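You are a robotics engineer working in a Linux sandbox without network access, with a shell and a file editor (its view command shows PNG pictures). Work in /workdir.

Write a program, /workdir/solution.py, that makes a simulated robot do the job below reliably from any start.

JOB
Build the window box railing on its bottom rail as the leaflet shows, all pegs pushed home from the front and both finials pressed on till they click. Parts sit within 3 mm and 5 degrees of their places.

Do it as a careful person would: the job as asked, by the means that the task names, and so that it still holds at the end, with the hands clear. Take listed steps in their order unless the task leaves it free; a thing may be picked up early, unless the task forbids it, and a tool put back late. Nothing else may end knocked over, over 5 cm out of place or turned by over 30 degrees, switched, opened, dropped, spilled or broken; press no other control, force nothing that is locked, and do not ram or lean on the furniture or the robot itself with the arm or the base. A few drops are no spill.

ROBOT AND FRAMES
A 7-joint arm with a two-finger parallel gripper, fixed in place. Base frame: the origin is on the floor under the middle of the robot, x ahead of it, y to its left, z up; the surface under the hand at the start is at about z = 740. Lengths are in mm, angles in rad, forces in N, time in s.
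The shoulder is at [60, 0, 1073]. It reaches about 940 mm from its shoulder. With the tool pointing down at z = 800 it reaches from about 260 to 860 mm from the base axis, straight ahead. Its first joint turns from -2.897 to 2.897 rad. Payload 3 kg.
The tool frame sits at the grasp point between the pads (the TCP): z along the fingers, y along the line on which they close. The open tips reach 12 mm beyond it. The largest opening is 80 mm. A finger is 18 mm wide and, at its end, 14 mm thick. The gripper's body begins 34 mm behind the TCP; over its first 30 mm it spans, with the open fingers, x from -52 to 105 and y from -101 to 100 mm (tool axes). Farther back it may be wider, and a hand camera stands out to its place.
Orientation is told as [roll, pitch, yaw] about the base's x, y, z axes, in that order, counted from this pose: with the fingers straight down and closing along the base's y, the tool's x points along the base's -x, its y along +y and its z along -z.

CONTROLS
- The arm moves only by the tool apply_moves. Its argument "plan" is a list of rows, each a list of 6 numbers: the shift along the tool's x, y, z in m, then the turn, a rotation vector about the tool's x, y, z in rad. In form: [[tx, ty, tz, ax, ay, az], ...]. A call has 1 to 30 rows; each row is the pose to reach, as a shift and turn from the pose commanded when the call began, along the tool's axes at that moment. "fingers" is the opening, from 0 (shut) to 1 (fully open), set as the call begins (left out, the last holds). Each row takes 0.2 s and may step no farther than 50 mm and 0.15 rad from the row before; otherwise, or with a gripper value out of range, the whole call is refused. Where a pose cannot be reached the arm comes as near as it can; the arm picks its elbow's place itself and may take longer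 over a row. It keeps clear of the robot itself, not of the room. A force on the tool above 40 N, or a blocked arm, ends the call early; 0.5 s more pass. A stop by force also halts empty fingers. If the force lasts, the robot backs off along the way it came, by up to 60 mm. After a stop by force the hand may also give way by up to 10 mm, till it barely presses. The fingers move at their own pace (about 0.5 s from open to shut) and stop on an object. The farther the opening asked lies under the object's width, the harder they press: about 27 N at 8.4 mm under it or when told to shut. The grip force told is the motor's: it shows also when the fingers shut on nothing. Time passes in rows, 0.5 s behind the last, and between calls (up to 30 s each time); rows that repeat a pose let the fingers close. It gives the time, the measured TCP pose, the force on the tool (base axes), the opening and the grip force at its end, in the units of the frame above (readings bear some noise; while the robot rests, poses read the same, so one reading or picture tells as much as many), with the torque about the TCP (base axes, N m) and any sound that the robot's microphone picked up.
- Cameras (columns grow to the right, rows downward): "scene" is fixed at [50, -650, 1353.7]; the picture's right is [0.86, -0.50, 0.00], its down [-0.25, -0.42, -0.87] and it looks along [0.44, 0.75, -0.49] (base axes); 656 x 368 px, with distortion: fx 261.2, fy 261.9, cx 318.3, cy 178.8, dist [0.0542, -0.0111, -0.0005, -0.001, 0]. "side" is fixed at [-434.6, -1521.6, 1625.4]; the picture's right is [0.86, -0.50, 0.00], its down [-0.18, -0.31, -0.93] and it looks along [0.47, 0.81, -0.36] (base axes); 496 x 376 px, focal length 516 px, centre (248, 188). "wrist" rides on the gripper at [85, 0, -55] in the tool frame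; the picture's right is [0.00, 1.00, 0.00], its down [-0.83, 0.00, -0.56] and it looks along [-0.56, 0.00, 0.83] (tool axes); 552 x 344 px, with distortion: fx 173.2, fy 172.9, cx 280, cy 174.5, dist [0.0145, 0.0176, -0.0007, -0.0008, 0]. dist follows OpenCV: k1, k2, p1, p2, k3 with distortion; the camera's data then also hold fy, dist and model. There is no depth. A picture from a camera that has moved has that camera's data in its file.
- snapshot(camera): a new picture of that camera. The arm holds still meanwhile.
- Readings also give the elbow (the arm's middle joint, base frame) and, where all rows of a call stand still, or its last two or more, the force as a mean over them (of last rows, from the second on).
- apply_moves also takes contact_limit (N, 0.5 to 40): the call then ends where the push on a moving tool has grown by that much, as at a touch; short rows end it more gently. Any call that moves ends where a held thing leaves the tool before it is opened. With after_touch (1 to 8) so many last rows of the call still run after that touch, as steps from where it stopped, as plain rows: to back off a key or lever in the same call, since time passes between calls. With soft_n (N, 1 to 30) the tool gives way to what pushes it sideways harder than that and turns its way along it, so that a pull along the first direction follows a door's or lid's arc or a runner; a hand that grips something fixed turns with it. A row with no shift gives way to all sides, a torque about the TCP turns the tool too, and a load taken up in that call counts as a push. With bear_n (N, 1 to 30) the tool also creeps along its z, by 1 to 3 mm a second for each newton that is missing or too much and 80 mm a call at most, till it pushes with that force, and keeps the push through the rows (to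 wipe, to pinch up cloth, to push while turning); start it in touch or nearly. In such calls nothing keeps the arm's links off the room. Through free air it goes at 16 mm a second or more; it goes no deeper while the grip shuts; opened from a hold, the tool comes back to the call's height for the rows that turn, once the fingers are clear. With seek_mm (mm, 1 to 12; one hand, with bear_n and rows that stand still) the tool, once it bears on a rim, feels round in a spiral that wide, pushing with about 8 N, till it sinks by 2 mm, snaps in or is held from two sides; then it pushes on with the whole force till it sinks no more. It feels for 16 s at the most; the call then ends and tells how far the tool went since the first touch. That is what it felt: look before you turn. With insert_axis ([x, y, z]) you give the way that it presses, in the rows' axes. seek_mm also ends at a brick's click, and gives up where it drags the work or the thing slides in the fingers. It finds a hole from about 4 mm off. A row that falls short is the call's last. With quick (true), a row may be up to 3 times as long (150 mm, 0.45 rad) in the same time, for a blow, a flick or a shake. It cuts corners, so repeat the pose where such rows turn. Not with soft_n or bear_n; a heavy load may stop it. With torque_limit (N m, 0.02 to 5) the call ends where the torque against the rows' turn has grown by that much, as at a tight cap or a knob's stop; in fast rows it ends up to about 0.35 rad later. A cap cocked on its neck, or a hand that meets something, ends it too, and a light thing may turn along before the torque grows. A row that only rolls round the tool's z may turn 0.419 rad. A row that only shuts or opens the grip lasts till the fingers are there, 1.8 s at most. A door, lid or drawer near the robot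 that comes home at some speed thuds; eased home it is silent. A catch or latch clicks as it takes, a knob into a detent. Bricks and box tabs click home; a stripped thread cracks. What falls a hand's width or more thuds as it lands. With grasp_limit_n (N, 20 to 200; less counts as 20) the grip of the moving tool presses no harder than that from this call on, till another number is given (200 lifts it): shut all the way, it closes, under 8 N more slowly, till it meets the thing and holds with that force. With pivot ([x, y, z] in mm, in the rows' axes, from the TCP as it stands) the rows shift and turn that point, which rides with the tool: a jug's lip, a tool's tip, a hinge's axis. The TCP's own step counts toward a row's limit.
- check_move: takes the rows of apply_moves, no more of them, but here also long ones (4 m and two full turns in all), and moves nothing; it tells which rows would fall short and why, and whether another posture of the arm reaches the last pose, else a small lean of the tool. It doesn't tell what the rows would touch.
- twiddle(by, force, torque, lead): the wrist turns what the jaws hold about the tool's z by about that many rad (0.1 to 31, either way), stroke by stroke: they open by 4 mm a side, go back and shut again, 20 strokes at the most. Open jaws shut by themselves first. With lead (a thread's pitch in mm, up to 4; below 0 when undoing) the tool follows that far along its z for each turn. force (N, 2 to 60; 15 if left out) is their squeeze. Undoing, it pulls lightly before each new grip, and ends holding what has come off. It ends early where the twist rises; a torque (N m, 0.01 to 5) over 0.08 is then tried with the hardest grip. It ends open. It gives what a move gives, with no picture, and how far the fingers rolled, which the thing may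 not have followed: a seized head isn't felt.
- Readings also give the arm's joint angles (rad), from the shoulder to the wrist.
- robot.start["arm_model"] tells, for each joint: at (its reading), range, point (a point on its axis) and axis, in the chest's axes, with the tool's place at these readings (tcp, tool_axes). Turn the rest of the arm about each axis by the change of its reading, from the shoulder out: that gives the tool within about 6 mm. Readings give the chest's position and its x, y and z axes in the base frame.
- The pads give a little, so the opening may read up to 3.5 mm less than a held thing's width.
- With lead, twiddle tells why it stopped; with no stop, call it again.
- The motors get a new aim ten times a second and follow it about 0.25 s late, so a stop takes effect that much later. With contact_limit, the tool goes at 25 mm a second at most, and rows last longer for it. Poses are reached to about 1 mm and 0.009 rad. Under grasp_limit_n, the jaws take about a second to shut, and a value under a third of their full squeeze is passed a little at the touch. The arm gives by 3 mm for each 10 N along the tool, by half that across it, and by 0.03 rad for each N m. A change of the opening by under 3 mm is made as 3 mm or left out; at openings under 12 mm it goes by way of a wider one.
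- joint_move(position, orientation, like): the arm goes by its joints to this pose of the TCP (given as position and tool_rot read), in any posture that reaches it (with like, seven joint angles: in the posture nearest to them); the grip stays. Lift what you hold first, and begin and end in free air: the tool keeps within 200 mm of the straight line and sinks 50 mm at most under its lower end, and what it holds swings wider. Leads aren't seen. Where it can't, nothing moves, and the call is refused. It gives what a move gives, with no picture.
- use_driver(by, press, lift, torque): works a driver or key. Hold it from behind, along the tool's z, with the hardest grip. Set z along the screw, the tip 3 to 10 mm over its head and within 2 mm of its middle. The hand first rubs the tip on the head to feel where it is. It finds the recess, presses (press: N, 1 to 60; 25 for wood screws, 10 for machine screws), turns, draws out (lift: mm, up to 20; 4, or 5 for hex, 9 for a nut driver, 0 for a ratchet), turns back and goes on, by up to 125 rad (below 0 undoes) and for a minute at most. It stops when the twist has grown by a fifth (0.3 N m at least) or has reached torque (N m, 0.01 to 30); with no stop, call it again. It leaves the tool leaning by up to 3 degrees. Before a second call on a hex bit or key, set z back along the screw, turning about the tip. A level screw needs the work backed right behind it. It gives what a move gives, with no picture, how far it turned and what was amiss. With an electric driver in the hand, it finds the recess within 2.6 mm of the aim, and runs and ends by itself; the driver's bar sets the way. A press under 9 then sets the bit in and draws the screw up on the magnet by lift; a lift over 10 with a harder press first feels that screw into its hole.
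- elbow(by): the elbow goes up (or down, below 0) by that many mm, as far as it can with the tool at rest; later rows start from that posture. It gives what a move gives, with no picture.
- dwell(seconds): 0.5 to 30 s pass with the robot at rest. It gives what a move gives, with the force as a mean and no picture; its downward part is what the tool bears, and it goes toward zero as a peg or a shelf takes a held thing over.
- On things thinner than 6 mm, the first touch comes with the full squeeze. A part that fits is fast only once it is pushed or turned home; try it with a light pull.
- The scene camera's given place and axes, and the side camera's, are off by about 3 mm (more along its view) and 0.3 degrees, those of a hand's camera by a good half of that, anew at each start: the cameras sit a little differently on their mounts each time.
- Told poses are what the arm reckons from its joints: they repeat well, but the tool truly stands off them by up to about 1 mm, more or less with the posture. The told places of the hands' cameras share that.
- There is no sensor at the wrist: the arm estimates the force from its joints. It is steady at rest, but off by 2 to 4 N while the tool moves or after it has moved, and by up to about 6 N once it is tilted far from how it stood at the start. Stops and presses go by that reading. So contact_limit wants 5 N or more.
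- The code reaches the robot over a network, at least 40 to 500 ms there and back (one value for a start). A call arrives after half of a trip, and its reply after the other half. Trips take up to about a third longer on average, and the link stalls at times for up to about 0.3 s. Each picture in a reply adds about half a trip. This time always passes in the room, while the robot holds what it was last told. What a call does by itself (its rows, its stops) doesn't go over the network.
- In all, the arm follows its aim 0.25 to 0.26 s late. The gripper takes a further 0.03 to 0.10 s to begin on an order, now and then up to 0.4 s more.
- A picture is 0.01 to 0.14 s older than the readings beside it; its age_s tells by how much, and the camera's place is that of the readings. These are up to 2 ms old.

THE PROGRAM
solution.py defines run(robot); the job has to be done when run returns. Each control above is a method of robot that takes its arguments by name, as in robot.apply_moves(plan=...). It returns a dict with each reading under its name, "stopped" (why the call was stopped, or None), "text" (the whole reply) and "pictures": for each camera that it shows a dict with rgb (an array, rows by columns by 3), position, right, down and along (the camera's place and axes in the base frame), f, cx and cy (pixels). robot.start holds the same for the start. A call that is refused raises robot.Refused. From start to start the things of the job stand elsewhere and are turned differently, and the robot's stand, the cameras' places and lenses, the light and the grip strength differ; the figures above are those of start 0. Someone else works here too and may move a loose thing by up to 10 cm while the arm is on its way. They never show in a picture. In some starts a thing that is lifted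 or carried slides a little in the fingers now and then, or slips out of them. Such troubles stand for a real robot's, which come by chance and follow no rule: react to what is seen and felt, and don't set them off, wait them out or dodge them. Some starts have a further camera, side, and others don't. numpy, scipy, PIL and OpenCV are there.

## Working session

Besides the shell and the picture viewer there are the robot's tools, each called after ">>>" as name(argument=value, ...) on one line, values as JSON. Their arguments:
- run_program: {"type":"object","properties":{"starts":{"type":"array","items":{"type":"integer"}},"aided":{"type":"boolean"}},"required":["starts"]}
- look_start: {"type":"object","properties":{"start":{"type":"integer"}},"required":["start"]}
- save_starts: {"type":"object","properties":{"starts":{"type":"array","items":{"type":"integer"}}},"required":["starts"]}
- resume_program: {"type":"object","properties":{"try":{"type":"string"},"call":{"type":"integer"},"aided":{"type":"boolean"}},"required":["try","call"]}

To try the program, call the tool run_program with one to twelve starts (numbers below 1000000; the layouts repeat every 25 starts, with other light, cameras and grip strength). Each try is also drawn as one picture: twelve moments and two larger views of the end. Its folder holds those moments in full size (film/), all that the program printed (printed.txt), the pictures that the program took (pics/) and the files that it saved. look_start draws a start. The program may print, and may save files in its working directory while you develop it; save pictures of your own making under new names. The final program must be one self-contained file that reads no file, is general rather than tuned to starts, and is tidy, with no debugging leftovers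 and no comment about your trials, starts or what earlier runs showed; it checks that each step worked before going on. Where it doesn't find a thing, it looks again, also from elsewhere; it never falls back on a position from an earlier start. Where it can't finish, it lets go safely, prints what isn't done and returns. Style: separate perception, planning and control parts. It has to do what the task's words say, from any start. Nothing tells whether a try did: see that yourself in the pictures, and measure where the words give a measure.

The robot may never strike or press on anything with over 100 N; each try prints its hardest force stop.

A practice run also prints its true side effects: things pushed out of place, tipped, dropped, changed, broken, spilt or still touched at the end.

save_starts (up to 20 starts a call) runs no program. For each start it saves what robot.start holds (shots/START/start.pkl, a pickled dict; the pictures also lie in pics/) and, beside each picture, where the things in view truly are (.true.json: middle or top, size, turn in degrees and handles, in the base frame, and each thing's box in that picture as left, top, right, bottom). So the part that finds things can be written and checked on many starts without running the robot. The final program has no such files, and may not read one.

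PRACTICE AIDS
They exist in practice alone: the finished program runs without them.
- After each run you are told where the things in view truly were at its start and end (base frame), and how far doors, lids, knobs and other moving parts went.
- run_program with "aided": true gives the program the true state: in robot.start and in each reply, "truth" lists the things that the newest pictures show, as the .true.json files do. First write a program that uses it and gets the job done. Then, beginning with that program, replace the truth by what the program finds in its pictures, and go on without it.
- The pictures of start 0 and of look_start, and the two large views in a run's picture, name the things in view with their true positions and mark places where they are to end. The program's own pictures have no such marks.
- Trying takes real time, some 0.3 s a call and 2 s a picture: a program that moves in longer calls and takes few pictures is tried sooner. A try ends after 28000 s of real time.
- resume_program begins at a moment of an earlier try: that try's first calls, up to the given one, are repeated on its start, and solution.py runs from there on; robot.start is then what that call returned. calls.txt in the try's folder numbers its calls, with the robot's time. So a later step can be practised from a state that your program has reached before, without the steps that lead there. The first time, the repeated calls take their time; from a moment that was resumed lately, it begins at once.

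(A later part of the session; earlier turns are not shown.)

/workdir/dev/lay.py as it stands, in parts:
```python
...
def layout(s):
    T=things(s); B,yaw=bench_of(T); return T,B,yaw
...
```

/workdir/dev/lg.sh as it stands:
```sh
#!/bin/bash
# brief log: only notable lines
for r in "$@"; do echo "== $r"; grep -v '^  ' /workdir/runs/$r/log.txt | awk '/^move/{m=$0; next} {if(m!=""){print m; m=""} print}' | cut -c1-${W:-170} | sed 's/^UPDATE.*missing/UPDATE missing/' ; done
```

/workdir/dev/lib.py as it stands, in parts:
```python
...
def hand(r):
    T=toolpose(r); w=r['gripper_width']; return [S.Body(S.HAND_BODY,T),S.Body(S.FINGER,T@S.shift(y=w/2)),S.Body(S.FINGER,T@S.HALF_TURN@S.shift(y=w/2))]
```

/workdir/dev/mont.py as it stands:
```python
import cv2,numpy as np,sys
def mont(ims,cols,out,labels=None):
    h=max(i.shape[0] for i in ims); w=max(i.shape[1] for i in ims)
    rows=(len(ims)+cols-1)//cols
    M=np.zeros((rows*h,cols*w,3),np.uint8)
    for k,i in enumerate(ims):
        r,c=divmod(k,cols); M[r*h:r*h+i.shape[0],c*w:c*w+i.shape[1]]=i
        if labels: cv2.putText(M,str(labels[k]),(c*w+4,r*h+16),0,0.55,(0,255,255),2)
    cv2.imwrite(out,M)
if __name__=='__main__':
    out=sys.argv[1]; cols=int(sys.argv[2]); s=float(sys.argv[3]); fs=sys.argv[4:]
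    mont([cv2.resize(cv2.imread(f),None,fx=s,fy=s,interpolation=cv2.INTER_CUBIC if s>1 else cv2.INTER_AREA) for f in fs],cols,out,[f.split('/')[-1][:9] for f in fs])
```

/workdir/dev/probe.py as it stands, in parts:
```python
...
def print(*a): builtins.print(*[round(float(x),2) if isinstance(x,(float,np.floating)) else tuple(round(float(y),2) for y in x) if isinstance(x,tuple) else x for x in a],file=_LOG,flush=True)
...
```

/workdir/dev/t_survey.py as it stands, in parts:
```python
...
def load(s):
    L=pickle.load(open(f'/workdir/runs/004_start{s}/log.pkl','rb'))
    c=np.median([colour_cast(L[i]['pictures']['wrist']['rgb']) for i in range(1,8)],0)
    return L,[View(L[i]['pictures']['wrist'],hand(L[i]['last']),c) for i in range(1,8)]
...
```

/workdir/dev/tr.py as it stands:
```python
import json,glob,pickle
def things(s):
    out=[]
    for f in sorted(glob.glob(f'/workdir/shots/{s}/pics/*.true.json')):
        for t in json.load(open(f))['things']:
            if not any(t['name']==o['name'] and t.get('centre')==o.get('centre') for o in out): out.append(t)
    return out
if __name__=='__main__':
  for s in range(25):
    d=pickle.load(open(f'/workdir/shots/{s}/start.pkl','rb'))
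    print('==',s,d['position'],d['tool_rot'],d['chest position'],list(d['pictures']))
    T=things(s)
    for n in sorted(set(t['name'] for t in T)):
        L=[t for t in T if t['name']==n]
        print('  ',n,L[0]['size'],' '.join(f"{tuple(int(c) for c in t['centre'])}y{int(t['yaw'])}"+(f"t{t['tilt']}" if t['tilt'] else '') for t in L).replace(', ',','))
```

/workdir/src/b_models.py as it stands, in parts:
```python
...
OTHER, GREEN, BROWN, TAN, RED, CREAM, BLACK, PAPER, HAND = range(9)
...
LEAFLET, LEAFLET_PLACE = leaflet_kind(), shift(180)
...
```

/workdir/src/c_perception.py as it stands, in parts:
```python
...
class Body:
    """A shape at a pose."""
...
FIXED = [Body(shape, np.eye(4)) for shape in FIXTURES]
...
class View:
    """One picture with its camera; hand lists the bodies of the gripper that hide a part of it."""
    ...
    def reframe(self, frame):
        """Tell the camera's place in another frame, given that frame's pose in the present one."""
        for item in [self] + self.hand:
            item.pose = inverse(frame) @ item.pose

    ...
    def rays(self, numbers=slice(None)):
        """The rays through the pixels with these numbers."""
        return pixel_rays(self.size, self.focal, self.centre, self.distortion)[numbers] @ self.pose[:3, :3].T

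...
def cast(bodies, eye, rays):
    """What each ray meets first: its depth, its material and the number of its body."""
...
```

```bash
cd /workdir && W=150 dev/lg.sh 012_start{2,8,17,19,20,21,23,24,0,4,5} | grep -v '^UPDATE\|^bench\|^The rail'
```

```text
== 012_start2
move Transfer post [-87, -290, 33] [0, 200, 130] 1.56 t 36.8
CONFIRM post False [0. 0. 0. 0. 0. 0.] 1.00 0.75 7247
SETBACK the post is not where it was # 38
move Transfer post [-87, -290, 34] [0, 200, 130] 2.08 t 114.4
CONFIRM post False [0. 0. 0. 0. 0. 0.] 0.99 0.83 8881
move Transfer peg [51, -200, 8] None 1.42 t 170.0
SETBACK the peg has slipped # 105
CONFIRM peg False [0. 0. 0. 0. 0. 0.] -0.80 0.13 1050
CONFIRM peg False [0. 0. 0. 0. 0. 0.] -0.61 0.19 705
SETBACK the peg is not where it should be # 126
move Transfer post [-86, -172, 17] [0, -200, 130] 3.42 t 257.5
CONFIRM post True [ 3.2 -0.4  1.1 -0.2 -3.   0.3] 0.78 0.64 11439
move Transfer fir board [-90, 300, 84] [0, -102, 118] 0.48 t 548.1
INSERTED 1.46 calls 11
move Transfer finial [-230, -264, 24] [0, -200, 240] 0.58 t 816.5
inspected [('pos', 0.4, 1.8, 3.2), ('hea', -1.5, 1.0, 4.0), ('hea', -1.2, 0.2, 2.0), ('hea', -1.4, 0.6, 0.4), ('fir', -1.4, 0.3, 0.5), ('fir', -1.5, 0
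END 1060 cpu 160 t 869.2
== 012_start8
move Transfer post [-89, -151, 18] [0, -200, 130] 2.21 t 147.1
CONFIRM post True [ 0.2 -3.2 -1.5  0.9  0.2 -1.6] 1.00 0.79 6090
SETBACK the part has slipped out # 91
move Transfer peg [-84, -426, 7] [-10, 200, 45] 2.07 t 278.8
CONFIRM peg False [0. 0. 0. 0. 0. 0.] 0.93 0.55 1069
SETBACK the peg is not where it was # 167
move Transfer fir board [-90, 300, 84] [0, -102, 118] 0.48 t 609.6
CONFIRM fir board False [0. 0. 0. 0. 0. 0.] 0.20 0.50 892
move Transfer fir board [-30, 300, 83] [0, 102, 118] 0.5 t 687.8
INSERTED 1.17 calls 11
move Transfer peg [-83, -425, 7] [-10, -200, 200] 1.37 t 816.5
CONFIRM peg False [0. 0. 0. 0. 0. 0.] 1.00 0.80 720
move Transfer finial [-240, -369, 24] [0, -200, 240] 0.84 t 906.8
SETBACK the part has slipped out # 560
move Transfer finial [-227, -306, 17] [0, -200, 240] 1.19 t 967.0
CONFIRM finial False [0. 0. 0. 0. 0. 0.] 0.99 0.77 2220
SETBACK the finial is not where it was # 600
move Transfer finial [-227, -306, 17] [0, -200, 240] 1.09 t 1022.3
CONFIRM finial False [0. 0. 0. 0. 0. 0.] 0.86 0.71 1511
inspected [('hea', -1.7, 0.2, 2.8), ('hea', -1.6, 0.5, 1.5), ('hea', -1.6, 0.4, 2.7), ('hea', -2.0, 0.2, 1.1), ('fir', -1.8, 0.7, 0.5), ('fir', -1.9, 
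END 1163 cpu 186 t 1095.7
== 012_start17
move Transfer peg [-62, -389, 21] [-10, 200, 45] 2.09 t 178.3
SETBACK a move was refused: it found no way there; nothing moved # 96
move Transfer peg [-62, -353, 21] [-10, -200, 45] 1.98 t 241.4
SETBACK the arm was stopped: the force on the tool passed its limit at 41 N (the readings are from after the stop); the commanded pose is now the meas
move Transfer heart board [-150, 300, 84] [0, -153, 118] 0.47 t 359.9
CONFIRM heart board False [0. 0. 0. 0. 0. 0.] -0.25 0.33 586
move Transfer fir board [-150, 370, 84] [0, 0, 118] 0.45 t 520.1
SETBACK the part has slipped out # 333
move Transfer fir board [-250, 367, 5] [0, 102, 118] 1.3 t 606.4
CONFIRM fir board True [  0.9  10.1 -27.5  17.9  -6.5  -3.3] 0.92 0.65 499
move Drag fir board [-1, 92, 90] [-69, -40, 0] 10.05 t 639.3
move Transfer finial [-163, -296, 24] [0, 200, 240] 0.46 t 829.1
CONFIRM finial False [0. 0. 0. 0. 0. 0.] -2.18 0.05 1648
SETBACK the finial is not where it was # 543
move Transfer finial [-157, -346, 24] [0, -200, 240] 0.41 t 924.3
inspected [('hea', -0.7, 1.7, 2.4), ('hea', -1.5, 0.7, 1.0), ('fir', -1.5, 0.3, 0.3), ('fir', -1.3, 0.3, 0.2), ('fir', -1.4, 0.5, 0.4)] 16
END 1115 cpu 183 t 965.4
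== 012_start19
move Transfer fir board [-150, 370, 84] [0, 0, 118] 0.44 t 507.2
SETBACK the fir board does not go in # 361
move Transfer fir board [-74, -52, 78] [-150, 300, 84] 1.63 t 658.8
CONFIRM fir board False [0. 0. 0. 0. 0. 0.] 0.05 0.42 8391
CONFIRM fir board True [-3.8  0.1 -0.  -0.   0.   1.8] 0.87 0.62 6637
move Transfer finial [162, -273, 24] [0, 200, 240] 0.25 t 879.7
CONFIRM finial True [-0.4 -0.3 -2.7 -2.4  4.  -0.1] 1.00 0.90 1164
move Transfer finial [-208, -397, 24] [0, -200, 240] 0.3 t 932.0
CONFIRM fir board True [-0.4 -0.5 -2.6 -0.8 -0.3 -0.4] 0.87 0.89 5551
CONFIRM fir board True [-0.3 -0.4 -3.1 -0.5 -0.4 -0.1] 0.95 0.87 4063
inspected [('hea', -2.2, 0.9, 3.7), ('hea', -2.2, 0.4, 1.9), ('hea', -1.9, 0.7, 2.3), ('hea', -1.4, 0.3, 2.2), ('fir', -1.7, 0.5, 0.4), ('fir', -1.9, 
END 1109 cpu 144 t 991.6
== 012_start20
move Transfer finial [-173, -374, 24] [0, 200, 240] 0.29 t 665.5
CONFIRM finial True [-0.9 -0.6  2.8  0.4 -0.7 -0.1] 1.00 0.90 2073
move Transfer finial [-163, -308, 25] [0, -200, 240] 0.23 t 708.8
CONFIRM finial True [ 2.7  0.8 -2.8  2.  -3.8 -0.1] 1.00 0.80 1751
CONFIRM fir board True [ 0.9 -0.4 -3.1 -1.  -0.5 -0.9] 0.91 0.87 5682
inspected [('pos', -1.0, 1.6, 2.2), ('hea', -1.6, 0.9, 2.3), ('hea', -1.8, 0.5, 1.7), ('hea', -1.3, 0.3, 2.7), ('hea', -1.4, 0.6, 1.5), ('fir', -1.9, 
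END 963 cpu 134 t 759.6
== 012_start21
move Transfer heart board [-30, 370, 84] [0, 51, 118] 0.46 t 359.6
SETBACK the part has slipped out # 217
move Transfer finial [-146, -353, 24] [0, 200, 240] 0.3 t 687.0
INSERTED 0.29 calls 10
move Transfer finial [-213, -289, 23] [0, -200, 240] 0.3 t 736.2
CONFIRM fir board True [-0.1 -0.6 -2.6 -0.7 -0.1  0. ] 0.99 0.93 3418
inspected [('hea', -1.5, 0.4, 1.8), ('hea', -1.3, 0.8, 3.0), ('hea', -2.0, 0.1, 1.6), ('fir', -1.4, 0.7, 0.3), ('fir', -1.7, 0.4, 0.3), ('fir', -1.6, 
END 956 cpu 135 t 791.8
== 012_start23
move Transfer finial [151, -278, 25] [0, 200, 240] 0.28 t 717.4
CONFIRM finial True [ 0.5  0.5 -2.7  0.1 -0.3  0. ] 1.00 0.85 1157
move Transfer finial [-133, -312, 24] [0, -200, 240] 0.24 t 767.7
INSERTED 0.59 calls 11
inspected [('hea', -1.2, 1.3, 2.1), ('hea', -1.4, 0.8, 1.1), ('hea', -1.3, 0.4, 1.3), ('fir', -1.2, 0.8, 0.1), ('fir', -1.3, 0.7, 0.3), ('top', 1.1, 1
END 996 cpu 136 t 832.5
== 012_start24
move Transfer heart board [30, 299, 83] [0, 153, 118] 1.61 t 424.7
INSERTED 0.06 calls 10
move Transfer fir board [-90, 300, 84] [0, -102, 118] 0.48 t 461.1
INSERTED 0.46 calls 10
move Transfer finial [-146, -313, 24] [0, -200, 240] 0.23 t 734.4
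INSERTED 0.0 calls 11
CONFIRM finial True [ 0.2 -0.1 -2.7  0.1 -0.2 -0.1] 1.00 0.87 1202
inspected [('hea', -1.6, 0.5, 1.7), ('hea', -1.4, 0.1, 2.6), ('hea', -1.4, 0.6, 3.4), ('hea', -1.3, 0.5, 2.8), ('fir', -1.7, 0.0, 0.3), ('fir', -1.5, 
END 992 cpu 132 t 796.8
== 012_start0
move Transfer post [197, -422, 17] [0, 200, 130] 1.56 t 39.0
CONFIRM post True [ 0.1  2.7 -0.2 -1.5 -0.5  3.5] 0.98 0.74 9105
move Transfer finial [-154, -311, 25] [0, -200, 240] 0.31 t 694.6
CONFIRM finial True [-0.7  0.9 -2.6  0.3 -0.2 -0.3] 1.00 0.84 1167
CONFIRM post True [-2.7 -0.3 -1.3  0.2  0.3 -0. ] 0.99 0.86 3075
CONFIRM fir board True [ 0.4 -0.7 -2.9 -1.  -0.  -0.4] 0.86 0.89 5171
inspected [('pos', -1.2, 0.6, 0.8), ('peg', -0.0, 1.5, 2.2), ('hea', -2.5, 1.5, 2.2), ('hea', -1.5, 0.6, 1.0), ('fir', -1.9, 0.6, 0.6), ('fir', -1.9, 
END 963 cpu 151 t 749.8
== 012_start4
move Transfer post [134, -363, 17] [0, 200, 130] 2.67 t 45.6
SETBACK the part has slipped out # 43
move Transfer post [182, -311, 18] [0, -200, 130] 2.45 t 260.3
GRIP SHIFT [ 0.3  0.2  0.2  0.1 -1.4  0. ] 0.68 0.52 31644
move Transfer finial [-238, -204, 23] [0, -200, 240] 0.69 t 925.2
CONFIRM heart board True [-1.  -0.6 -2.7 -0.7 -0.8  1.8] 0.90 0.71 3028
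inspected [('hea', -1.8, 1.0, 2.4), ('hea', -1.7, 0.6, 2.5), ('hea', -1.1, 0.6, 3.6), ('hea', -1.5, 0.1, 2.3), ('fir', -1.8, 0.3, 0.6), ('fir', -1.7, 
END 1113 cpu 165 t 980.1
== 012_start5
move Transfer heart board [-150, 300, 84] [0, -153, 118] 0.46 t 337.0
CONFIRM heart board True [10.3  2.6  2.3  4.3 -5.2 -5.6] 0.82 0.56 774
move Transfer heart board [10, -150, 120] [0, -153, 118] 0.34 t 373.4
INSERTED 5.75 calls 30
move Transfer heart board [30, 299, 84] [0, 153, 118] 1.08 t 512.5
INSERTED 1.04 calls 11
move Transfer finial [-157, -303, 24] [0, 200, 240] 0.34 t 797.3
INSERTED 0.0 calls 10
move Transfer finial [-239, -381, 24] [0, -200, 240] 0.33 t 839.0
CONFIRM heart board True [ 0.2 -0.3 -2.6  0.1 -0.4  1.7] 0.89 0.68 3348
inspected [('hea', -1.2, 1.3, 2.3), ('hea', -1.8, 0.7, 2.1), ('fir', -1.5, 0.2, 0.4), ('fir', -1.5, 0.1, 0.4)] 16
END 1048 cpu 138 t 900.2
```

```bash
cd /workdir && sed -n '/^def fit(/,/^class Scene/p' src/c_perception.py | head -330
```

```text
def fit(body, views, bodies, spread=(8.0, 8.0, 8.0, 0.2, 0.2, 0.2), frame=None, reaches=(4, 3, 2, 2, 1.5)):
    """Move a body onto its edges in the views, and tell how well each edge sample then matches.

    spread is the doubt about its pose beforehand, as a twist in the given frame (or its own).
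    """
    first = body.pose
    prior = twist_map(np.eye(4) if frame is None else inverse(frame) @ first) / np.array(spread)[:, None]
    for reach in reaches:
        rows, offsets, match = map(np.concatenate, zip(*(edge_equations(view, body, bodies, reach) for view in views)))
        offsets = np.r_[offsets, -prior @ to_twist(inverse(first) @ body.pose), 0]
        system = np.vstack([rows, linalg.block_diag(prior, 1 / SWELLING)])
        body.pose = body.pose @ from_twist(np.linalg.lstsq(system, offsets, rcond=None)[0][:6])
    return match


def shown_pixels(view, body, bodies):
    """The numbers of the pixels that show a body, with its material and what lies behind it there."""
    numbers = view.pixels_round(body)
    depth, material, _ = cast([body], view.eye, view.rays(numbers))
    numbers, depth, material = (a[np.isfinite(depth)] for a in (numbers, depth, material))
    behind, backdrop, _ = cast([other for other in bodies if other is not body] + view.hand, view.eye, view.rays(numbers))
    shown = (depth < behind) & (backdrop != HAND)
    return numbers[shown], material[shown], backdrop[shown]


def support(body, views, bodies, most=MOST_GAIN):
    """How much better the views' colours are accounted for with the body than without it."""
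    return sum(np.minimum(view.gain(*shown_pixels(view, body, bodies)), most).sum() for view in views)


class Backdrop:
    """What the known bodies account for in some views, to score guesses at further things."""

    def __init__(self, views, bodies):
        self.views = views
        self.layers = [cast(list(bodies) + view.hand, view.eye, view.rays())[:2] for view in views]

    def add(self, body):
        for view, (depth, material) in zip(self.views, self.layers):
            numbers = view.pixels_round(body)
            reach, stuff, _ = cast([body], view.eye, view.rays(numbers))
            nearer = reach < depth[numbers]
            depth[numbers[nearer]], material[numbers[nearer]] = reach[nearer], stuff[nearer]

    def gain(self, points, materials):
        """The gain from having these materials at these points: a mean over the views that show each."""
        total, count = 0, 1.5
        for view, (depth, backdrop) in zip(self.views, self.layers):
            pixels, distance = view.project(points)
            shown = view.holds(pixels) & (distance > 20)
            numbers = ((pixels[..., 1] + 0.5).astype(int) * view.size[0] + (pixels[..., 0] + 0.5).astype(int)) * shown
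            behind = backdrop[numbers]
            shown &= (distance < depth[numbers]) & (behind != HAND)
            total = total + shown * view.gain(numbers, materials, behind)
            count = count + (shown & (behind != materials))
        return total / count

    def score(self, guesses, points, materials):
        placed = points @ np.swapaxes(guesses[..., :3, :3], -1, -2) + guesses[..., None, :3, 3]
        return self.gain(placed, materials).mean(-1)

    def best_poses(self, guesses, points, materials, spread, random):
        """Breed guesses at a pose, in ever fewer families, till the points in their materials gain the most."""
        families = guesses[:, None]
        for scale, count in zip(np.geomspace(1, 0.15, 20), np.geomspace(120, 3, 20).astype(int)):
            scores = self.score(families, points, materials)
            order = np.argsort(-scores.max(1))[:count]
            best = families[order, scores.argmax(1)[order]]
            size = len(best), min(720 // count, 70), 6
            twists = random.normal(size=size) * spread * scale * random.random(size) ** 3
            twists[:, 0] = 0
            families = best[:, None] @ from_twist(twists.reshape(-1, 6)).reshape(*size[:2], 4, 4)
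        return best, scores.max(1)[order]


def random_yaws(random, count):
    return turn(np.outer(random.uniform(-np.pi, np.pi, count), Z))


def locate_bench(views, height, random):
    """A first guess at the bench's pose, from the colours of what is fixed on it, and its score."""
    points, materials = bench_pattern(random, 330, 200)
    guesses = random_yaws(random, 30000)
    bearing = np.arctan2(guesses[:, 1, 0], guesses[:, 0, 0]) + random.uniform(-0.9, 0.9, len(guesses))
    distance = random.uniform(400, 850, len(guesses))
    guesses[:, :3, 3] = np.c_[distance * np.cos(bearing), distance * np.sin(bearing), np.full(len(guesses), height)]
    backdrop = Backdrop(views, [])
    scores = np.concatenate([backdrop.score(batch, points[::3], materials[::3]) for batch in np.array_split(guesses, 10)])
    found, scores = backdrop.best_poses(guesses[np.argsort(-scores)[:1000]], points, materials,
                                        np.array([150, 150, 0, 0, 0, 0.4]), random)
    return found[0], scores[0]


def bench_pattern(random, count, margin):
    """Points on top of the bench and its fixtures, with their materials: as many of each material.

    They lie within a margin of a change of colour.
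    """
    spots = np.stack(np.meshgrid(*map(np.arange, BENCH_LOW - 9, BENCH_HIGH - 80, (3, 3)), [0.0]), -1)[:, :, 0]
    eye = np.array([0.0, 0.0, 1e5])
    depth, material, _ = cast(FIXED + [Body(LEAFLET.shape, LEAFLET_PLACE)] * (margin > 50), eye, spots.reshape(-1, 3) - eye)
    colours, width = material.reshape(spots.shape[:2]), 1 + 2 * int(margin / 3)
    near = (ndimage.maximum_filter(colours, width) != ndimage.minimum_filter(colours, width)).ravel()
    chosen = np.concatenate([random.choice(np.flatnonzero(near & (material == stuff)), share * count // 9)
                             for stuff, share in ((GREEN, 3), (BROWN, 2), (TAN, 2), (PAPER, 1), (BLACK, 1))
                             if stuff in material])
    return eye + depth[chosen, None] * (spots.reshape(-1, 3)[chosen] - eye), material[chosen]


def calibrate(views, bodies, mount=np.eye(4)):
    """Fit the views to the landmarks' edges: where the bench is, and how the camera sits on the hand.

    Each view is corrected in place. Gives the bench's pose in the frame that the views had, the
    camera's offset from its told pose, and the share of edge samples that match.
    """
    told = [view.pose @ inverse(mount) for view in views]
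    spread = np.r_[30, 30, 10, 0.002, 0.002, 0.1, [1.5] * 3, [0.004] * 3, ([0.3] * 3 + [0.001] * 3) * len(views)]
    twists = np.zeros((2 + len(views), 6))
    twists[1] = to_twist(mount)
    for reach in (7, 5, 4, 3, 2, 2, 1.5, 1.5):
        system, offsets, matches = [np.diag(1 / spread)], [-twists.ravel() / spread], []
        for (k, view), landmark in itertools.product(enumerate(views), FIXED[:len(LANDMARKS)]):
            rows, offset, match = edge_equations(view, landmark, bodies, reach)
            block = np.zeros((len(rows), 2 + len(views), 6))
            block[:, 0] = rows[:, :6]
            block[:, 1] = block[:, 2 + k] = -rows[:, :6] @ twist_map(view.pose)
            system.append(block.reshape(len(rows), spread.size))
            offsets.append(offset)
            matches.append(match)
        twists += np.linalg.lstsq(np.vstack(system), np.concatenate(offsets), rcond=None)[0].reshape(-1, 6)
        bench, mount, *errors = from_twist(twists)
        for view, first, error in zip(views, told, errors):
            view.pose = inverse(bench) @ first @ mount @ error
    for body in (body for view in views for body in view.hand):
        body.pose = inverse(bench) @ body.pose
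    return bench, mount, np.concatenate(matches).mean()


def skin_points(shape, random, count=70):
    """Points just under a shape's surface, more of them toward its ends, with their materials."""
    low, high = shape.vertices.min(0), shape.vertices.max(0)
    shares = np.where(high - low > 100, random.beta(0.5, 0.5, (90 * count, 3)), random.random((90 * count, 3)))
    points = low + shares * (high - low)
    distances = np.array([solid.distance(points) for solid in shape.solids])
    skin = np.flatnonzero(abs(distances.min(0) + 1.5) < 1.2)[:count]
    return points[skin], np.array([solid.material for solid in shape.solids])[distances.argmin(0)[skin]]


def merit(body, guess, views, bodies, reach=2.5):
    """How well the colours and edges in the views bear out a body at a pose."""
    others = [other for other in bodies if other is not body]
    body = Body(body.shape, guess)
    match = np.concatenate([edge_equations(view, body, others, reach)[2] for view in views])
    return support(body, views, others, most=1.0) + EDGE_WORTH * (match - 0.35).sum()


def settle(part, views, bodies, guesses=None):
    """Fit a part to the views, trying the poses that look much like the best of some guesses.

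    Edges alone would not turn it end for end, slide it along its length or roll it over.
    """
    def fitted(guess):
        part.pose = guess
        fit(part, views, bodies)
        return part.pose

    def best(choices, reach=2.5):
        return max(choices, key=lambda guess: merit(part, guess, views, bodies, reach))

    found, results = best([fitted(guess) for guess in ([part.pose] if guesses is None else guesses)]), []
    ends = found, found @ part.kind.end_for_end
    for guess in [end for end in ends if end[2, 2] > -0.75] or ends:
        for changes in part.kind.lookalikes:
            guess = fitted(best(guess @ changes))
        results.append(fitted(guess))
    part.pose = best(results, 1.5)


def search(kind, backdrop, bodies, random):
    """The likeliest part of a kind among what the backdrop leaves unexplained."""
    points, materials = skin_points(kind.shape, random)
    spots = np.mgrid[-320:330:9, -470:490:9, 5:100:11].reshape(3, -1).T.astype(float)
    gain = backdrop.gain(spots, kind.shape.solids[0].material)
    seeds = spots[random.choice(np.argsort(-gain)[:kind.shape.vertices.std(0).max().astype(int) * 12], 3000)]
    guesses = random_yaws(random, len(seeds)) @ np.array(kind.rests)[random.integers(len(kind.rests), size=len(seeds))]
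    guesses[:, :3, 3] = seeds - (guesses[:, :3, :3] @ random.choice(points, len(seeds))[..., None])[..., 0]
    lowest = (guesses[:, 2, :3] @ kind.shape.vertices.T).min(1)
    guesses[:, 2, 3] = np.where(random.random(len(seeds)) < 0.5, -lowest, np.maximum(guesses[:, 2, 3], -lowest))
    size = np.linalg.norm(points, axis=1).max()
    spread = np.repeat([10 + size / 4, 0.1 + 30 / size], 3)
    found, _ = backdrop.best_poses(guesses, points, materials, spread, random)
    part = Part(kind.shape, found[0], kind)
    settle(part, backdrop.views, bodies, found)
    return part


def usual_places(kind):
    """For each place that is made for a kind of part, the poses that it may have there."""
    places = [[seat.backed(distance) for distance in np.arange(0, seat.short + 1, 4)] for seat in SEATS[kind]]
    return places + [[frame] for frame in TRAY_PLACES if kind is PEG]


def likeliest(kind, guesses, views, bodies):
    """A part at the best of some poses that are each nearly right or quite wrong."""
    part = Part(kind.shape, guesses[0], kind)
    part.pose = max(guesses, key=lambda guess: merit(part, guess, views, bodies))
    fit(part, views, bodies, (1.5, 1.5, 1.5, 0.02, 0.02, 0.02), reaches=(2, 2, 1.5))
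    return part


def boards_in_rack(backdrop, bodies):
    """The boards that stand or lean in the rack, told by the colours of their tops."""
    top = np.mgrid[0:1, -16:17:4, 62:75:4].reshape(3, -1).T
    leans = turn(np.outer(np.arange(-4, 5, 2), DEG * Y)) @ shift(z=78)
    boards = []
    for x, y in RACK_SLOTS:
        guesses = shift(x, y, RACK_FLOOR) @ leans
        gains = [backdrop.score(guesses, top, kind.shape.solids[0].material) for kind in (HEART, FIR)]
        if np.max(gains) > 0.6:
            kind = (HEART, FIR)[np.max(gains, 1).argmax()]
            boards.append(Part(kind.shape, guesses[np.max(gains, 0).argmax()], kind))
    for board in boards:
        guesses = shift(*board.pose[:3, 3]) @ shift(*board.pose[:3, 2] * -78) @ leans
        board.pose = max(guesses, key=lambda guess: merit(board, guess, backdrop.views, bodies + boards))
        fit(board, backdrop.views, bodies + boards, (2.0, 2.0, 0.5, 0.02, 0.04, 0.03), reaches=(2, 1.5))
    return boards


def find_leaflet(backdrop, bodies, random):
    """The leaflet, which stands somewhere behind the rail."""
    level = np.array([1.0, 1.0, 0.0, 0.0, 0.0, 0.003])
    guesses = LEAFLET_PLACE @ from_twist(random.normal(size=(1000, 6)) * 60 * level)
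    found, _ = backdrop.best_poses(guesses, *skin_points(LEAFLET.shape, random, 200), 60 * level, random)
    leaflet = Part(LEAFLET.shape, found[0], LEAFLET)
    fit(leaflet, backdrop.views, bodies, 20 * level + 1e-4, reaches=(7, 5, 4, 3, 2, 2))
    return leaflet


def likeness(body, views, bodies):
    """How well the views bear out a body: by colour and by edges (1 each at best), and on how many pixels."""
    gains, area = [], 0
    for view in views:
        numbers, material, _ = shown_pixels(view, body, bodies)
        inner = np.isin(numbers[:, None] + np.add.outer([-1, 1], [-view.size[0], view.size[0]]).ravel(), numbers).all(1)
        gains.append(np.minimum(view.gain(numbers[inner], material[inner], OTHER), 1.0))
        area += len(numbers)
    gains = np.concatenate(gains)
    match = np.concatenate([edge_equations(view, body, bodies, 2.5)[2] for view in views])
    return gains.sum() / (len(gains) + 1), match.sum() / (len(match) + 1), area


class Scene:
```

```bash
cd /workdir && sed -n 1,134p src/c_perception.py; cat dev/t_bench.py dev/snap.py; ls runs/012_start22 runs/012_start22/pics | head -30
```

```text
# ======================================================================================
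# PERCEPTION
# ======================================================================================

# How each material looks under neutral light: its tint (red less green, green less blue) at some
# levels of brightness, the spread of that tint, and the mean and spread of its brightness.
COLOURS = {
    OTHER: ({0: (3, 2), 255: (1, 2)}, (13, 14), (110, 70)),
    GREEN: ({0: (-8, 9), 25: (-17, 15), 55: (-22, 15), 120: (-27, 13)}, (4.5, 4.5), (60, 32)),
    BROWN: ({0: (10, 0), 24: (25, 20), 55: (39, 33), 110: (41, 19)}, (6, 8), (52, 27)),
    TAN: ({10: (13, 12), 35: (16, 33), 80: (22, 39), 200: (29, 50)}, (5, 6.5), (105, 52)),
    RED: ({0: (18, 0), 38: (77, 10), 60: (104, 10), 110: (116, 1)}, (15, 6), (50, 32)),
    CREAM: ({40: (8, 17), 220: (6, 22)}, (4, 4), (135, 58)),
    BLACK: ({0: (0, 0), 40: (-2, -4)}, (4.5, 5), (10, 15)),
    PAPER: ({0: (4, 4), 220: (0, 3)}, (4.5, 4.5), (180, 60)),
}
MOST_GAIN = 3.0
EDGE_NOISE, SWELLING = 0.6, 0.3
EDGE_WORTH = 20.0


def colour_mixtures():
    """The share of each pure colour in the look of each material: shade, holes and print."""
    shares = 0.9 * np.eye(HAND + 1, len(COLOURS))
    shares[:, [OTHER, BLACK]] += 0.06, 0.04
    shares[PAPER, [PAPER, BROWN, TAN, RED]] = 0.65, 0.12, 0.08, 0.05
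    shares[OTHER, [OTHER, PAPER, TAN, BROWN]] = 0.55, 0.2, 0.1, 0.05
    return shares


def colour_cast(rgb):
    """The tint that a camera gives to white and grey things."""
    pixels = np.asarray(rgb, np.float32).reshape(-1, 3)
    tints = -np.diff(pixels)
    pale = (abs(pixels[:, 1] - 180) < 60) & (abs(tints) < 26).all(1)
    return np.median(tints[pale], 0) if pale.any() else np.zeros(2)


def material_likelihoods(rgb, tint):
    """For each material, how well it accounts for each pixel's colour (log likelihood)."""
    pixels = rgb.reshape(-1, 3)
    brightness = pixels.mean(1)
    tints = -np.diff(pixels).T - np.outer(tint, np.minimum(brightness / 100, 1))
    pure = []
    for knots, spreads, (mean, spread) in map(COLOURS.get, sorted(COLOURS)):
        errors = [(seen - np.interp(brightness, list(knots), levels)) / width
                  for seen, levels, width in zip(tints, zip(*knots.values()), spreads)]
        pure.append(np.exp(-0.5 * np.square(errors + [(brightness - mean) / spread]).sum(0)) / (np.prod(spreads) * spread))
    return np.log(colour_mixtures() @ np.array(pure) + 1e-8).astype(np.float32)


@dataclass(eq=False)
class Body:
    """A shape at a pose."""
    shape: Shape
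    pose: np.ndarray


@dataclass(eq=False)
class Part(Body):
    """A part of the kit, where it is believed to be."""
    kind: Kind
    built: bool = False


FIXED = [Body(shape, np.eye(4)) for shape in FIXTURES]


@lru_cache
def pixel_rays(size, focal, centre, distortion):
    """The ray through each pixel of a camera, in its own axes and scaled to a depth of one."""
    pixels = np.stack(np.meshgrid(*map(np.arange, size)), -1).reshape(-1, 1, 2)
    flat = cv2.undistortPointsIter((pixels - np.array(centre)) / focal, np.eye(3), np.array(distortion),
                                   None, None, (3, 30, 1e-6))
    return np.c_[flat[:, 0], np.ones(len(flat))]


class View:
    """One picture with its camera; hand lists the bodies of the gripper that hide a part of it."""

    def __init__(self, picture, hand=(), tint=None):
        self.rgb = np.asarray(picture["rgb"], np.float32)
        self.size = self.rgb.shape[1::-1]
        self.focal = picture["f"], picture.get("fy", picture["f"])
        self.centre = picture["cx"] - 0.5, picture["cy"] - 0.5
        self.distortion = tuple(map(float, picture.get("dist", np.zeros(5))))
        axes = np.array([picture["right"], picture["down"], picture["along"]]).T
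        self.pose = pose(Rotation.from_matrix(axes).as_matrix(), picture["position"])
        self.hand = list(hand)
        self.likelihood = material_likelihoods(self.rgb, colour_cast(self.rgb) if tint is None else tint)

    @property
    def eye(self):
        return self.pose[:3, 3]

    def reframe(self, frame):
        """Tell the camera's place in another frame, given that frame's pose in the present one."""
        for item in [self] + self.hand:
            item.pose = inverse(frame) @ item.pose

    def project(self, points):
        """Pixels and depths of points."""
        local = (points - self.eye) @ self.pose[:3, :3]
        depth = local[..., 2]
        x, y = (np.clip(local[..., k] / np.maximum(depth, 1e-3), -4, 4) for k in (0, 1))
        k1, k2, p1, p2, k3 = self.distortion
        r2 = np.minimum(x * x + y * y, 4.5)
        gain = 1 + r2 * (k1 + r2 * (k2 + r2 * k3)) + 2 * (p1 * y + p2 * x)
        return np.stack([x * gain + p2 * r2, y * gain + p1 * r2], -1) * self.focal + self.centre, depth

    def rays(self, numbers=slice(None)):
        """The rays through the pixels with these numbers."""
        return pixel_rays(self.size, self.focal, self.centre, self.distortion)[numbers] @ self.pose[:3, :3].T

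    def holds(self, pixels, border=0):
        x, y = pixels[..., 0], pixels[..., 1]
        return (x >= border) & (y >= border) & (x <= self.size[0] - 1 - border) & (y <= self.size[1] - 1 - border)

    def pixels_round(self, body):
        """The numbers of the pixels in a box that holds all of the body's picture."""
        pixels, depth = self.project(place(body.pose, body.shape.bounds.points))
        if depth.max() < 20:
            return np.zeros(0, int)
        pixels = pixels[depth >= 20]
        low = np.clip(pixels.min(0) - 12, 0, self.size).astype(int)
        high = np.clip(pixels.max(0) + 12, 0, self.size).astype(int)
        return (np.arange(low[1], high[1])[:, None] * self.size[0] + np.arange(low[0], high[0])).ravel()

    def gain(self, numbers, material, instead_of):
        """How much better one material accounts for these pixels than another."""
        gain = self.likelihood[material, numbers] - self.likelihood[instead_of, numbers]
        return np.clip(gain, -MOST_GAIN, MOST_GAIN)


from lib import *
from S import *
from lay import layout
import time
for s in range(25):
    d=pickle.load(open(f'/workdir/shots/{s}/start.pkl','rb')); T,B,yaw=layout(s); t=time.time()
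    V=[View(d['pictures']['wrist'],hand(d)),View(d['pictures']['scene'])]
    P,sc=locate_bench(V,740,np.random.default_rng(0)); e=to_twist(inverse(B)@P)
    print(s,e[:2].round(),round(e[5]/DEG,1),round(sc,2),round(time.time()-t,1),end=' | ')
import os; os.environ['OMP_NUM_THREADS']='1'
from lib import *
KN={k.name:k for k in S.KINDS+(S.LEAFLET,)}
def load(run,n):
    d=pickle.load(open(f'/workdir/runs/{run}/s{n:04d}.pkl','rb')); p=dict(d['pic']); p['rgb']=cv2.imread(f'/workdir/runs/{run}/s{n:04d}.jpg')[:,:,::-1]
    T=S.inverse(d['frame'])@toolpose(d['reading']); w=d['reading']['gripper_width']
    hand=[S.Body(S.HAND_BODY,T)]+[S.Body(S.FINGER,j) for j in S.jaws(T,w)]
    v=S.View(p,hand if d['cam']=='wrist' else ()); v.pose=S.inverse(d['frame'])@v.pose@(d['mount'] if d['cam']=='wrist' else np.eye(4))
    parts=[S.Part(KN[k].shape,P,KN[k],b) for k,P,b,h in d['parts']]; held=[q for q,x in zip(parts,d['parts']) if x[3]]
    return d,v,T,parts,(held[0] if held else None)
if __name__=='__main__':
    run=sys.argv[1]; ims=[]
    for n in sys.argv[2:]:
        d,v,T,parts,held=load(run,int(n)); b=S.FIXED+parts
        ims.append(overlay(v,b,2 if len(sys.argv)<=4 else 1,only=S.FIXED[:4]+parts))
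    if len(ims)%2 and len(ims)>2: ims.append(ims[0]*0)
    cv2.imwrite('/workdir/v/a.png',np.vstack(ims) if len(ims)<=2 else np.vstack([np.hstack(ims[i:i+2]) for i in range(0,len(ims),2)]))
runs/012_start22:
calls.txt
film
film.png
log.txt
pics
printed.txt
s0004.jpg
s0004.pkl
s0008.jpg
s0008.pkl
s0011.jpg
s0011.pkl
s0015.jpg
s0015.pkl
s0019.jpg
s0019.pkl
s0022.jpg
s0022.pkl
s0026.jpg
s0026.pkl
s0029.jpg
s0029.pkl
s0033.jpg
s0033.pkl
s0039.jpg
s0039.pkl
s0046.jpg
s0046.pkl
s0051.jpg
```

```bash
cd /workdir/dev && ls ../runs/012_start22/pics | head; python - <<'E'
from lib import *
from S import *
from lay import layout
T,B,yaw=layout(22); print(B[:3,3],yaw)
last=None
for f in sorted(glob.glob('/workdir/runs/012_start22/s0*.pkl')):
    d=pickle.load(open(f,'rb')); fr=d['frame']
    if last is None or not np.allclose(fr,last): print(f[-8:],fr[:3,3],np.degrees(np.arctan2(fr[1,0],fr[0,0])))
    last=fr
a=cv2.imread(glob.glob('/workdir/shots/22/pics/*scene.png')[0]); b=cv2.imread(glob.glob('/workdir/shots/22/pics/*wrist.png')[0])
c=cv2.imread('/workdir/runs/012_start22/s0004.jpg'); d=cv2.imread('/workdir/runs/012_start22/s0033.jpg')
im=np.zeros((720,1220,3),np.uint8); im[:a.shape[0],:a.shape[1]]=a; im[:b.shape[0],660:660+b.shape[1]]=b[::-1,::-1]; im[372:372+c.shape[0],:c.shape[1]]=c[::-1,::-1]; im[372:372+d.shape[0],660:660+d.shape[1]]=d[::-1,::-1]
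cv2.imwrite('/workdir/v/a.png',im)
E
```

```text
000_scene.json
000_scene.png
000_side.json
000_side.png
000_wrist.json
000_wrist.png
005_wrist.json
005_wrist.png
010_wrist.json
010_wrist.png
[565. 235. 740.] 0
0004.pkl [551.95 220.29 740.  ] 1.5277708551114326
0039.pkl [-595.14 -282.4   740.  ] -154.55634590611174
0046.pkl [476.11 310.68 740.  ] 44.24533501879462
```

View /workdir/v/a.png

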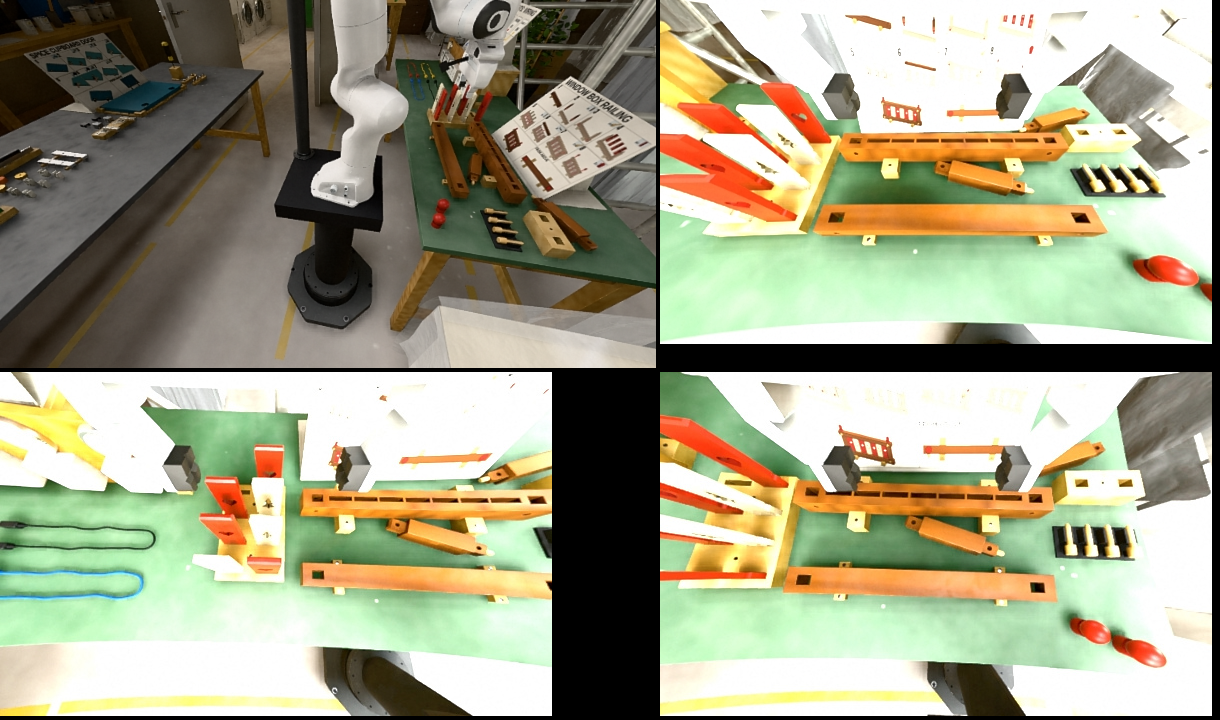

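>>> save_starts(starts=[25,26,27,28,29,30,31,32,33,34,35,36,37,38,39,40,41,42,43,44])

```text
shots/25: start.pkl, pics/000_scene.true.json, pics/000_wrist.true.json, pics/000_side.true.json
shots/26: start.pkl, pics/000_scene.true.json, pics/000_wrist.true.json, pics/000_side.true.json
shots/27: start.pkl, pics/000_scene.true.json, pics/000_wrist.true.json, pics/000_side.true.json
shots/28: start.pkl, pics/000_scene.true.json, pics/000_wrist.true.json, pics/000_side.true.json
shots/29: start.pkl, pics/000_scene.true.json, pics/000_wrist.true.json, pics/000_side.true.json
shots/30: start.pkl, pics/000_scene.true.json, pics/000_wrist.true.json, pics/000_side.true.json
shots/31: start.pkl, pics/000_scene.true.json, pics/000_wrist.true.json, pics/000_side.true.json
shots/32: start.pkl, pics/000_scene.true.json, pics/000_wrist.true.json, pics/000_side.true.json
shots/33: start.pkl, pics/000_scene.true.json, pics/000_wrist.true.json, pics/000_side.true.json
shots/34: start.pkl, pics/000_scene.true.json, pics/000_wrist.true.json, pics/000_side.true.json
shots/35: start.pkl, pics/000_scene.true.json, pics/000_wrist.true.json, pics/000_side.true.json
shots/36: start.pkl, pics/000_scene.true.json, pics/000_wrist.true.json, pics/000_side.true.json
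shots/37: start.pkl, pics/000_scene.true.json, pics/000_wrist.true.json, pics/000_side.true.json
shots/38: start.pkl, pics/000_scene.true.json, pics/000_wrist.true.json, pics/000_side.true.json
shots/39: start.pkl, pics/000_scene.true.json, pics/000_wrist.true.json, pics/000_side.true.json
shots/40: start.pkl, pics/000_scene.true.json, pics/000_wrist.true.json, pics/000_side.true.json
shots/41: start.pkl, pics/000_scene.true.json, pics/000_wrist.true.json, pics/000_side.true.json
shots/42: start.pkl, pics/000_scene.true.json, pics/000_wrist.true.json, pics/000_side.true.json
shots/43: start.pkl, pics/000_scene.true.json, pics/000_wrist.true.json, pics/000_side.true.json
shots/44: start.pkl, pics/000_scene.true.json, pics/000_wrist.true.json, pics/000_side.true.json
```

>>> save_starts(starts=[45,46,47,48,49,50,51,52,53,54,55,56,57,58,59,60,61,62,63,64])

```text
shots/45: start.pkl, pics/000_scene.true.json, pics/000_wrist.true.json, pics/000_side.true.json
shots/46: start.pkl, pics/000_scene.true.json, pics/000_wrist.true.json, pics/000_side.true.json
shots/47: start.pkl, pics/000_scene.true.json, pics/000_wrist.true.json, pics/000_side.true.json
shots/48: start.pkl, pics/000_scene.true.json, pics/000_wrist.true.json, pics/000_side.true.json
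shots/49: start.pkl, pics/000_scene.true.json, pics/000_wrist.true.json, pics/000_side.true.json
shots/50: start.pkl, pics/000_scene.true.json, pics/000_wrist.true.json, pics/000_side.true.json
shots/51: start.pkl, pics/000_scene.true.json, pics/000_wrist.true.json, pics/000_side.true.json
shots/52: start.pkl, pics/000_scene.true.json, pics/000_wrist.true.json, pics/000_side.true.json
shots/53: start.pkl, pics/000_scene.true.json, pics/000_wrist.true.json, pics/000_side.true.json
shots/54: start.pkl, pics/000_scene.true.json, pics/000_wrist.true.json, pics/000_side.true.json
shots/55: start.pkl, pics/000_scene.true.json, pics/000_wrist.true.json, pics/000_side.true.json
shots/56: start.pkl, pics/000_scene.true.json, pics/000_wrist.true.json, pics/000_side.true.json
shots/57: start.pkl, pics/000_scene.true.json, pics/000_wrist.true.json, pics/000_side.true.json
shots/58: start.pkl, pics/000_scene.true.json, pics/000_wrist.true.json, pics/000_side.true.json
shots/59: start.pkl, pics/000_scene.true.json, pics/000_wrist.true.json, pics/000_side.true.json
shots/60: start.pkl, pics/000_scene.true.json, pics/000_wrist.true.json, pics/000_side.true.json
shots/61: start.pkl, pics/000_scene.true.json, pics/000_wrist.true.json, pics/000_side.true.json
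shots/62: start.pkl, pics/000_scene.true.json, pics/000_wrist.true.json, pics/000_side.true.json
shots/63: start.pkl, pics/000_scene.true.json, pics/000_wrist.true.json, pics/000_side.true.json
shots/64: start.pkl, pics/000_scene.true.json, pics/000_wrist.true.json, pics/000_side.true.json
```

>>> save_starts(starts=[65,66,67,68,69,70,71,72,73,74,75,76,77,78,79,80,81,82,83,84])

```text
shots/65: start.pkl, pics/000_scene.true.json, pics/000_wrist.true.json, pics/000_side.true.json
shots/66: start.pkl, pics/000_scene.true.json, pics/000_wrist.true.json, pics/000_side.true.json
shots/67: start.pkl, pics/000_scene.true.json, pics/000_wrist.true.json, pics/000_side.true.json
shots/68: start.pkl, pics/000_scene.true.json, pics/000_wrist.true.json, pics/000_side.true.json
shots/69: start.pkl, pics/000_scene.true.json, pics/000_wrist.true.json, pics/000_side.true.json
shots/70: start.pkl, pics/000_scene.true.json, pics/000_wrist.true.json, pics/000_side.true.json
shots/71: start.pkl, pics/000_scene.true.json, pics/000_wrist.true.json, pics/000_side.true.json
shots/72: start.pkl, pics/000_scene.true.json, pics/000_wrist.true.json, pics/000_side.true.json
shots/73: start.pkl, pics/000_scene.true.json, pics/000_wrist.true.json, pics/000_side.true.json
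shots/74: start.pkl, pics/000_scene.true.json, pics/000_wrist.true.json, pics/000_side.true.json
shots/75: start.pkl, pics/000_scene.true.json, pics/000_wrist.true.json, pics/000_side.true.json
shots/76: start.pkl, pics/000_scene.true.json, pics/000_wrist.true.json, pics/000_side.true.json
shots/77: start.pkl, pics/000_scene.true.json, pics/000_wrist.true.json, pics/000_side.true.json
shots/78: start.pkl, pics/000_scene.true.json, pics/000_wrist.true.json, pics/000_side.true.json
shots/79: start.pkl, pics/000_scene.true.json, pics/000_wrist.true.json, pics/000_side.true.json
shots/80: start.pkl, pics/000_scene.true.json, pics/000_wrist.true.json, pics/000_side.true.json
shots/81: start.pkl, pics/000_scene.true.json, pics/000_wrist.true.json, pics/000_side.true.json
shots/82: start.pkl, pics/000_scene.true.json, pics/000_wrist.true.json, pics/000_side.true.json
shots/83: start.pkl, pics/000_scene.true.json, pics/000_wrist.true.json, pics/000_side.true.json
shots/84: start.pkl, pics/000_scene.true.json, pics/000_wrist.true.json, pics/000_side.true.json
```

>>> save_starts(starts=[85,86,87,88,89,90,91,92,93,94,95,96,97,98,99,122,147,172,197,222])

```text
shots/85: start.pkl, pics/000_scene.true.json, pics/000_wrist.true.json, pics/000_side.true.json
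shots/86: start.pkl, pics/000_scene.true.json, pics/000_wrist.true.json, pics/000_side.true.json
shots/87: start.pkl, pics/000_scene.true.json, pics/000_wrist.true.json, pics/000_side.true.json
shots/88: start.pkl, pics/000_scene.true.json, pics/000_wrist.true.json, pics/000_side.true.json
shots/89: start.pkl, pics/000_scene.true.json, pics/000_wrist.true.json, pics/000_side.true.json
shots/90: start.pkl, pics/000_scene.true.json, pics/000_wrist.true.json, pics/000_side.true.json
shots/91: start.pkl, pics/000_scene.true.json, pics/000_wrist.true.json, pics/000_side.true.json
shots/92: start.pkl, pics/000_scene.true.json, pics/000_wrist.true.json, pics/000_side.true.json
shots/93: start.pkl, pics/000_scene.true.json, pics/000_wrist.true.json, pics/000_side.true.json
shots/94: start.pkl, pics/000_scene.true.json, pics/000_wrist.true.json, pics/000_side.true.json
shots/95: start.pkl, pics/000_scene.true.json, pics/000_wrist.true.json, pics/000_side.true.json
shots/96: start.pkl, pics/000_scene.true.json, pics/000_wrist.true.json, pics/000_side.true.json
shots/97: start.pkl, pics/000_scene.true.json, pics/000_wrist.true.json, pics/000_side.true.json
shots/98: start.pkl, pics/000_scene.true.json, pics/000_wrist.true.json, pics/000_side.true.json
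shots/99: start.pkl, pics/000_scene.true.json, pics/000_wrist.true.json, pics/000_side.true.json
shots/122: start.pkl, pics/000_scene.true.json, pics/000_wrist.true.json, pics/000_side.true.json
shots/147: start.pkl, pics/000_scene.true.json, pics/000_wrist.true.json, pics/000_side.true.json
shots/172: start.pkl, pics/000_scene.true.json, pics/000_wrist.true.json, pics/000_side.true.json
shots/197: start.pkl, pics/000_scene.true.json, pics/000_wrist.true.json, pics/000_side.true.json
shots/222: start.pkl, pics/000_scene.true.json, pics/000_wrist.true.json, pics/000_side.true.json
```

```bash
cd /workdir; cd dev && cat > t_expo.py <<'E'
import os; os.environ['OMP_NUM_THREADS']='1'
from lib import *
from S import *
from lay import layout
R=[]
starts=sorted(int(x) for x in os.listdir('/workdir/shots'))
for s in starts:
    d=pickle.load(open(f'/workdir/shots/{s}/start.pkl','rb')); T,B,yaw=layout(s); r=[s]
    for c in('wrist','scene'):
        v=View(d['pictures'][c],hand(d) if c=='wrist' else ()); v.reframe(B)
        dep,mat,_=cast(FIXED+[Body(LEAFLET.shape,LEAFLET_PLACE)]+v.hand,v.eye,v.rays()); px=v.rgb.reshape(-1,3)
        r+=list(np.median(px[mat==GREEN],0))+[px.mean(),(px.min(1)>250).mean()*100]
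    R.append(r)
R=np.array(R); pickle.dump(R,open('expo.pkl','wb'))
o=R[np.argsort(R[:,2])]
print('wrist G pct',np.percentile(R[:,2],[0,5,25,50,75,90,95,100])); print('scene G pct',np.percentile(R[:,7],[0,5,25,50,75,90,95,100]))
print(o[:5].astype(int)); print(o[-14:].astype(int))
ims=[]
for s in list(o[:4,0])+list(o[-12:,0]):
    im=pickle.load(open(f'/workdir/shots/{int(s)}/start.pkl','rb'))['pictures']['wrist']['rgb'][::-1,::-1,::-1]; im=cv2.resize(im,(368,229),interpolation=cv2.INTER_AREA); cv2.putText(im,str(int(s)),(5,20),0,.7,(255,0,255),2); ims.append(im)
cv2.imwrite('/workdir/v/a.png',np.vstack([np.hstack(ims[i:i+4]) for i in range(0,16,4)]))
E
python t_expo.py
```

```text
wrist G pct [ 46.   52.   63.   72.   81.   93.2 101.8 240. ]
scene G pct [ 50.   63.2  71.   77.   85.   94.   96.  108. ]
[[ 73  40  46  34  91   0  50  63  52  90   0]
 [ 13  55  48  31 101   0  69  80  64 139   0]
 [ 25  41  48  20  86   0  48  64  40 104   0]
 [ 38  48  50  25 116   0  73  77  50 122   0]
 [ 44  41  51  33  88   0  47  50  35  90   0]]
[[ 10  86  91  66 117   0  81  96  70  81   0]
 [ 26  80  92  74 123   0  85 100  84 121   0]
 [ 39  78  92  69 116   0  67  79  60 112   0]
 [ 71  74  94  83 115   0  63  78  70 112   0]
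 [  1  72  97  84 116   0  58  73  65 115   0]
 [ 46  78  97  71 118   0  76  88  66 124   0]
 [ 57  86  98  84 145   9  78  98  81 120   5]
 [ 58  83 101  83 127   0  72  88  69 116   0]
 [ 84  94 102  67 130   1  75  87  60  84   0]
 [ 91  80 102  86 121   0  81 108  97 127   0]
 [ 79  91 106  79 122   0  75  86  61 117   0]
 [ 96  96 107  79 135   1  86  96  75 132   0]
 [ 18  82 111  93 126   3  72  91  76 115   0]
 [ 22 200 240 189 199  28  65  77  56  90   0]]
```

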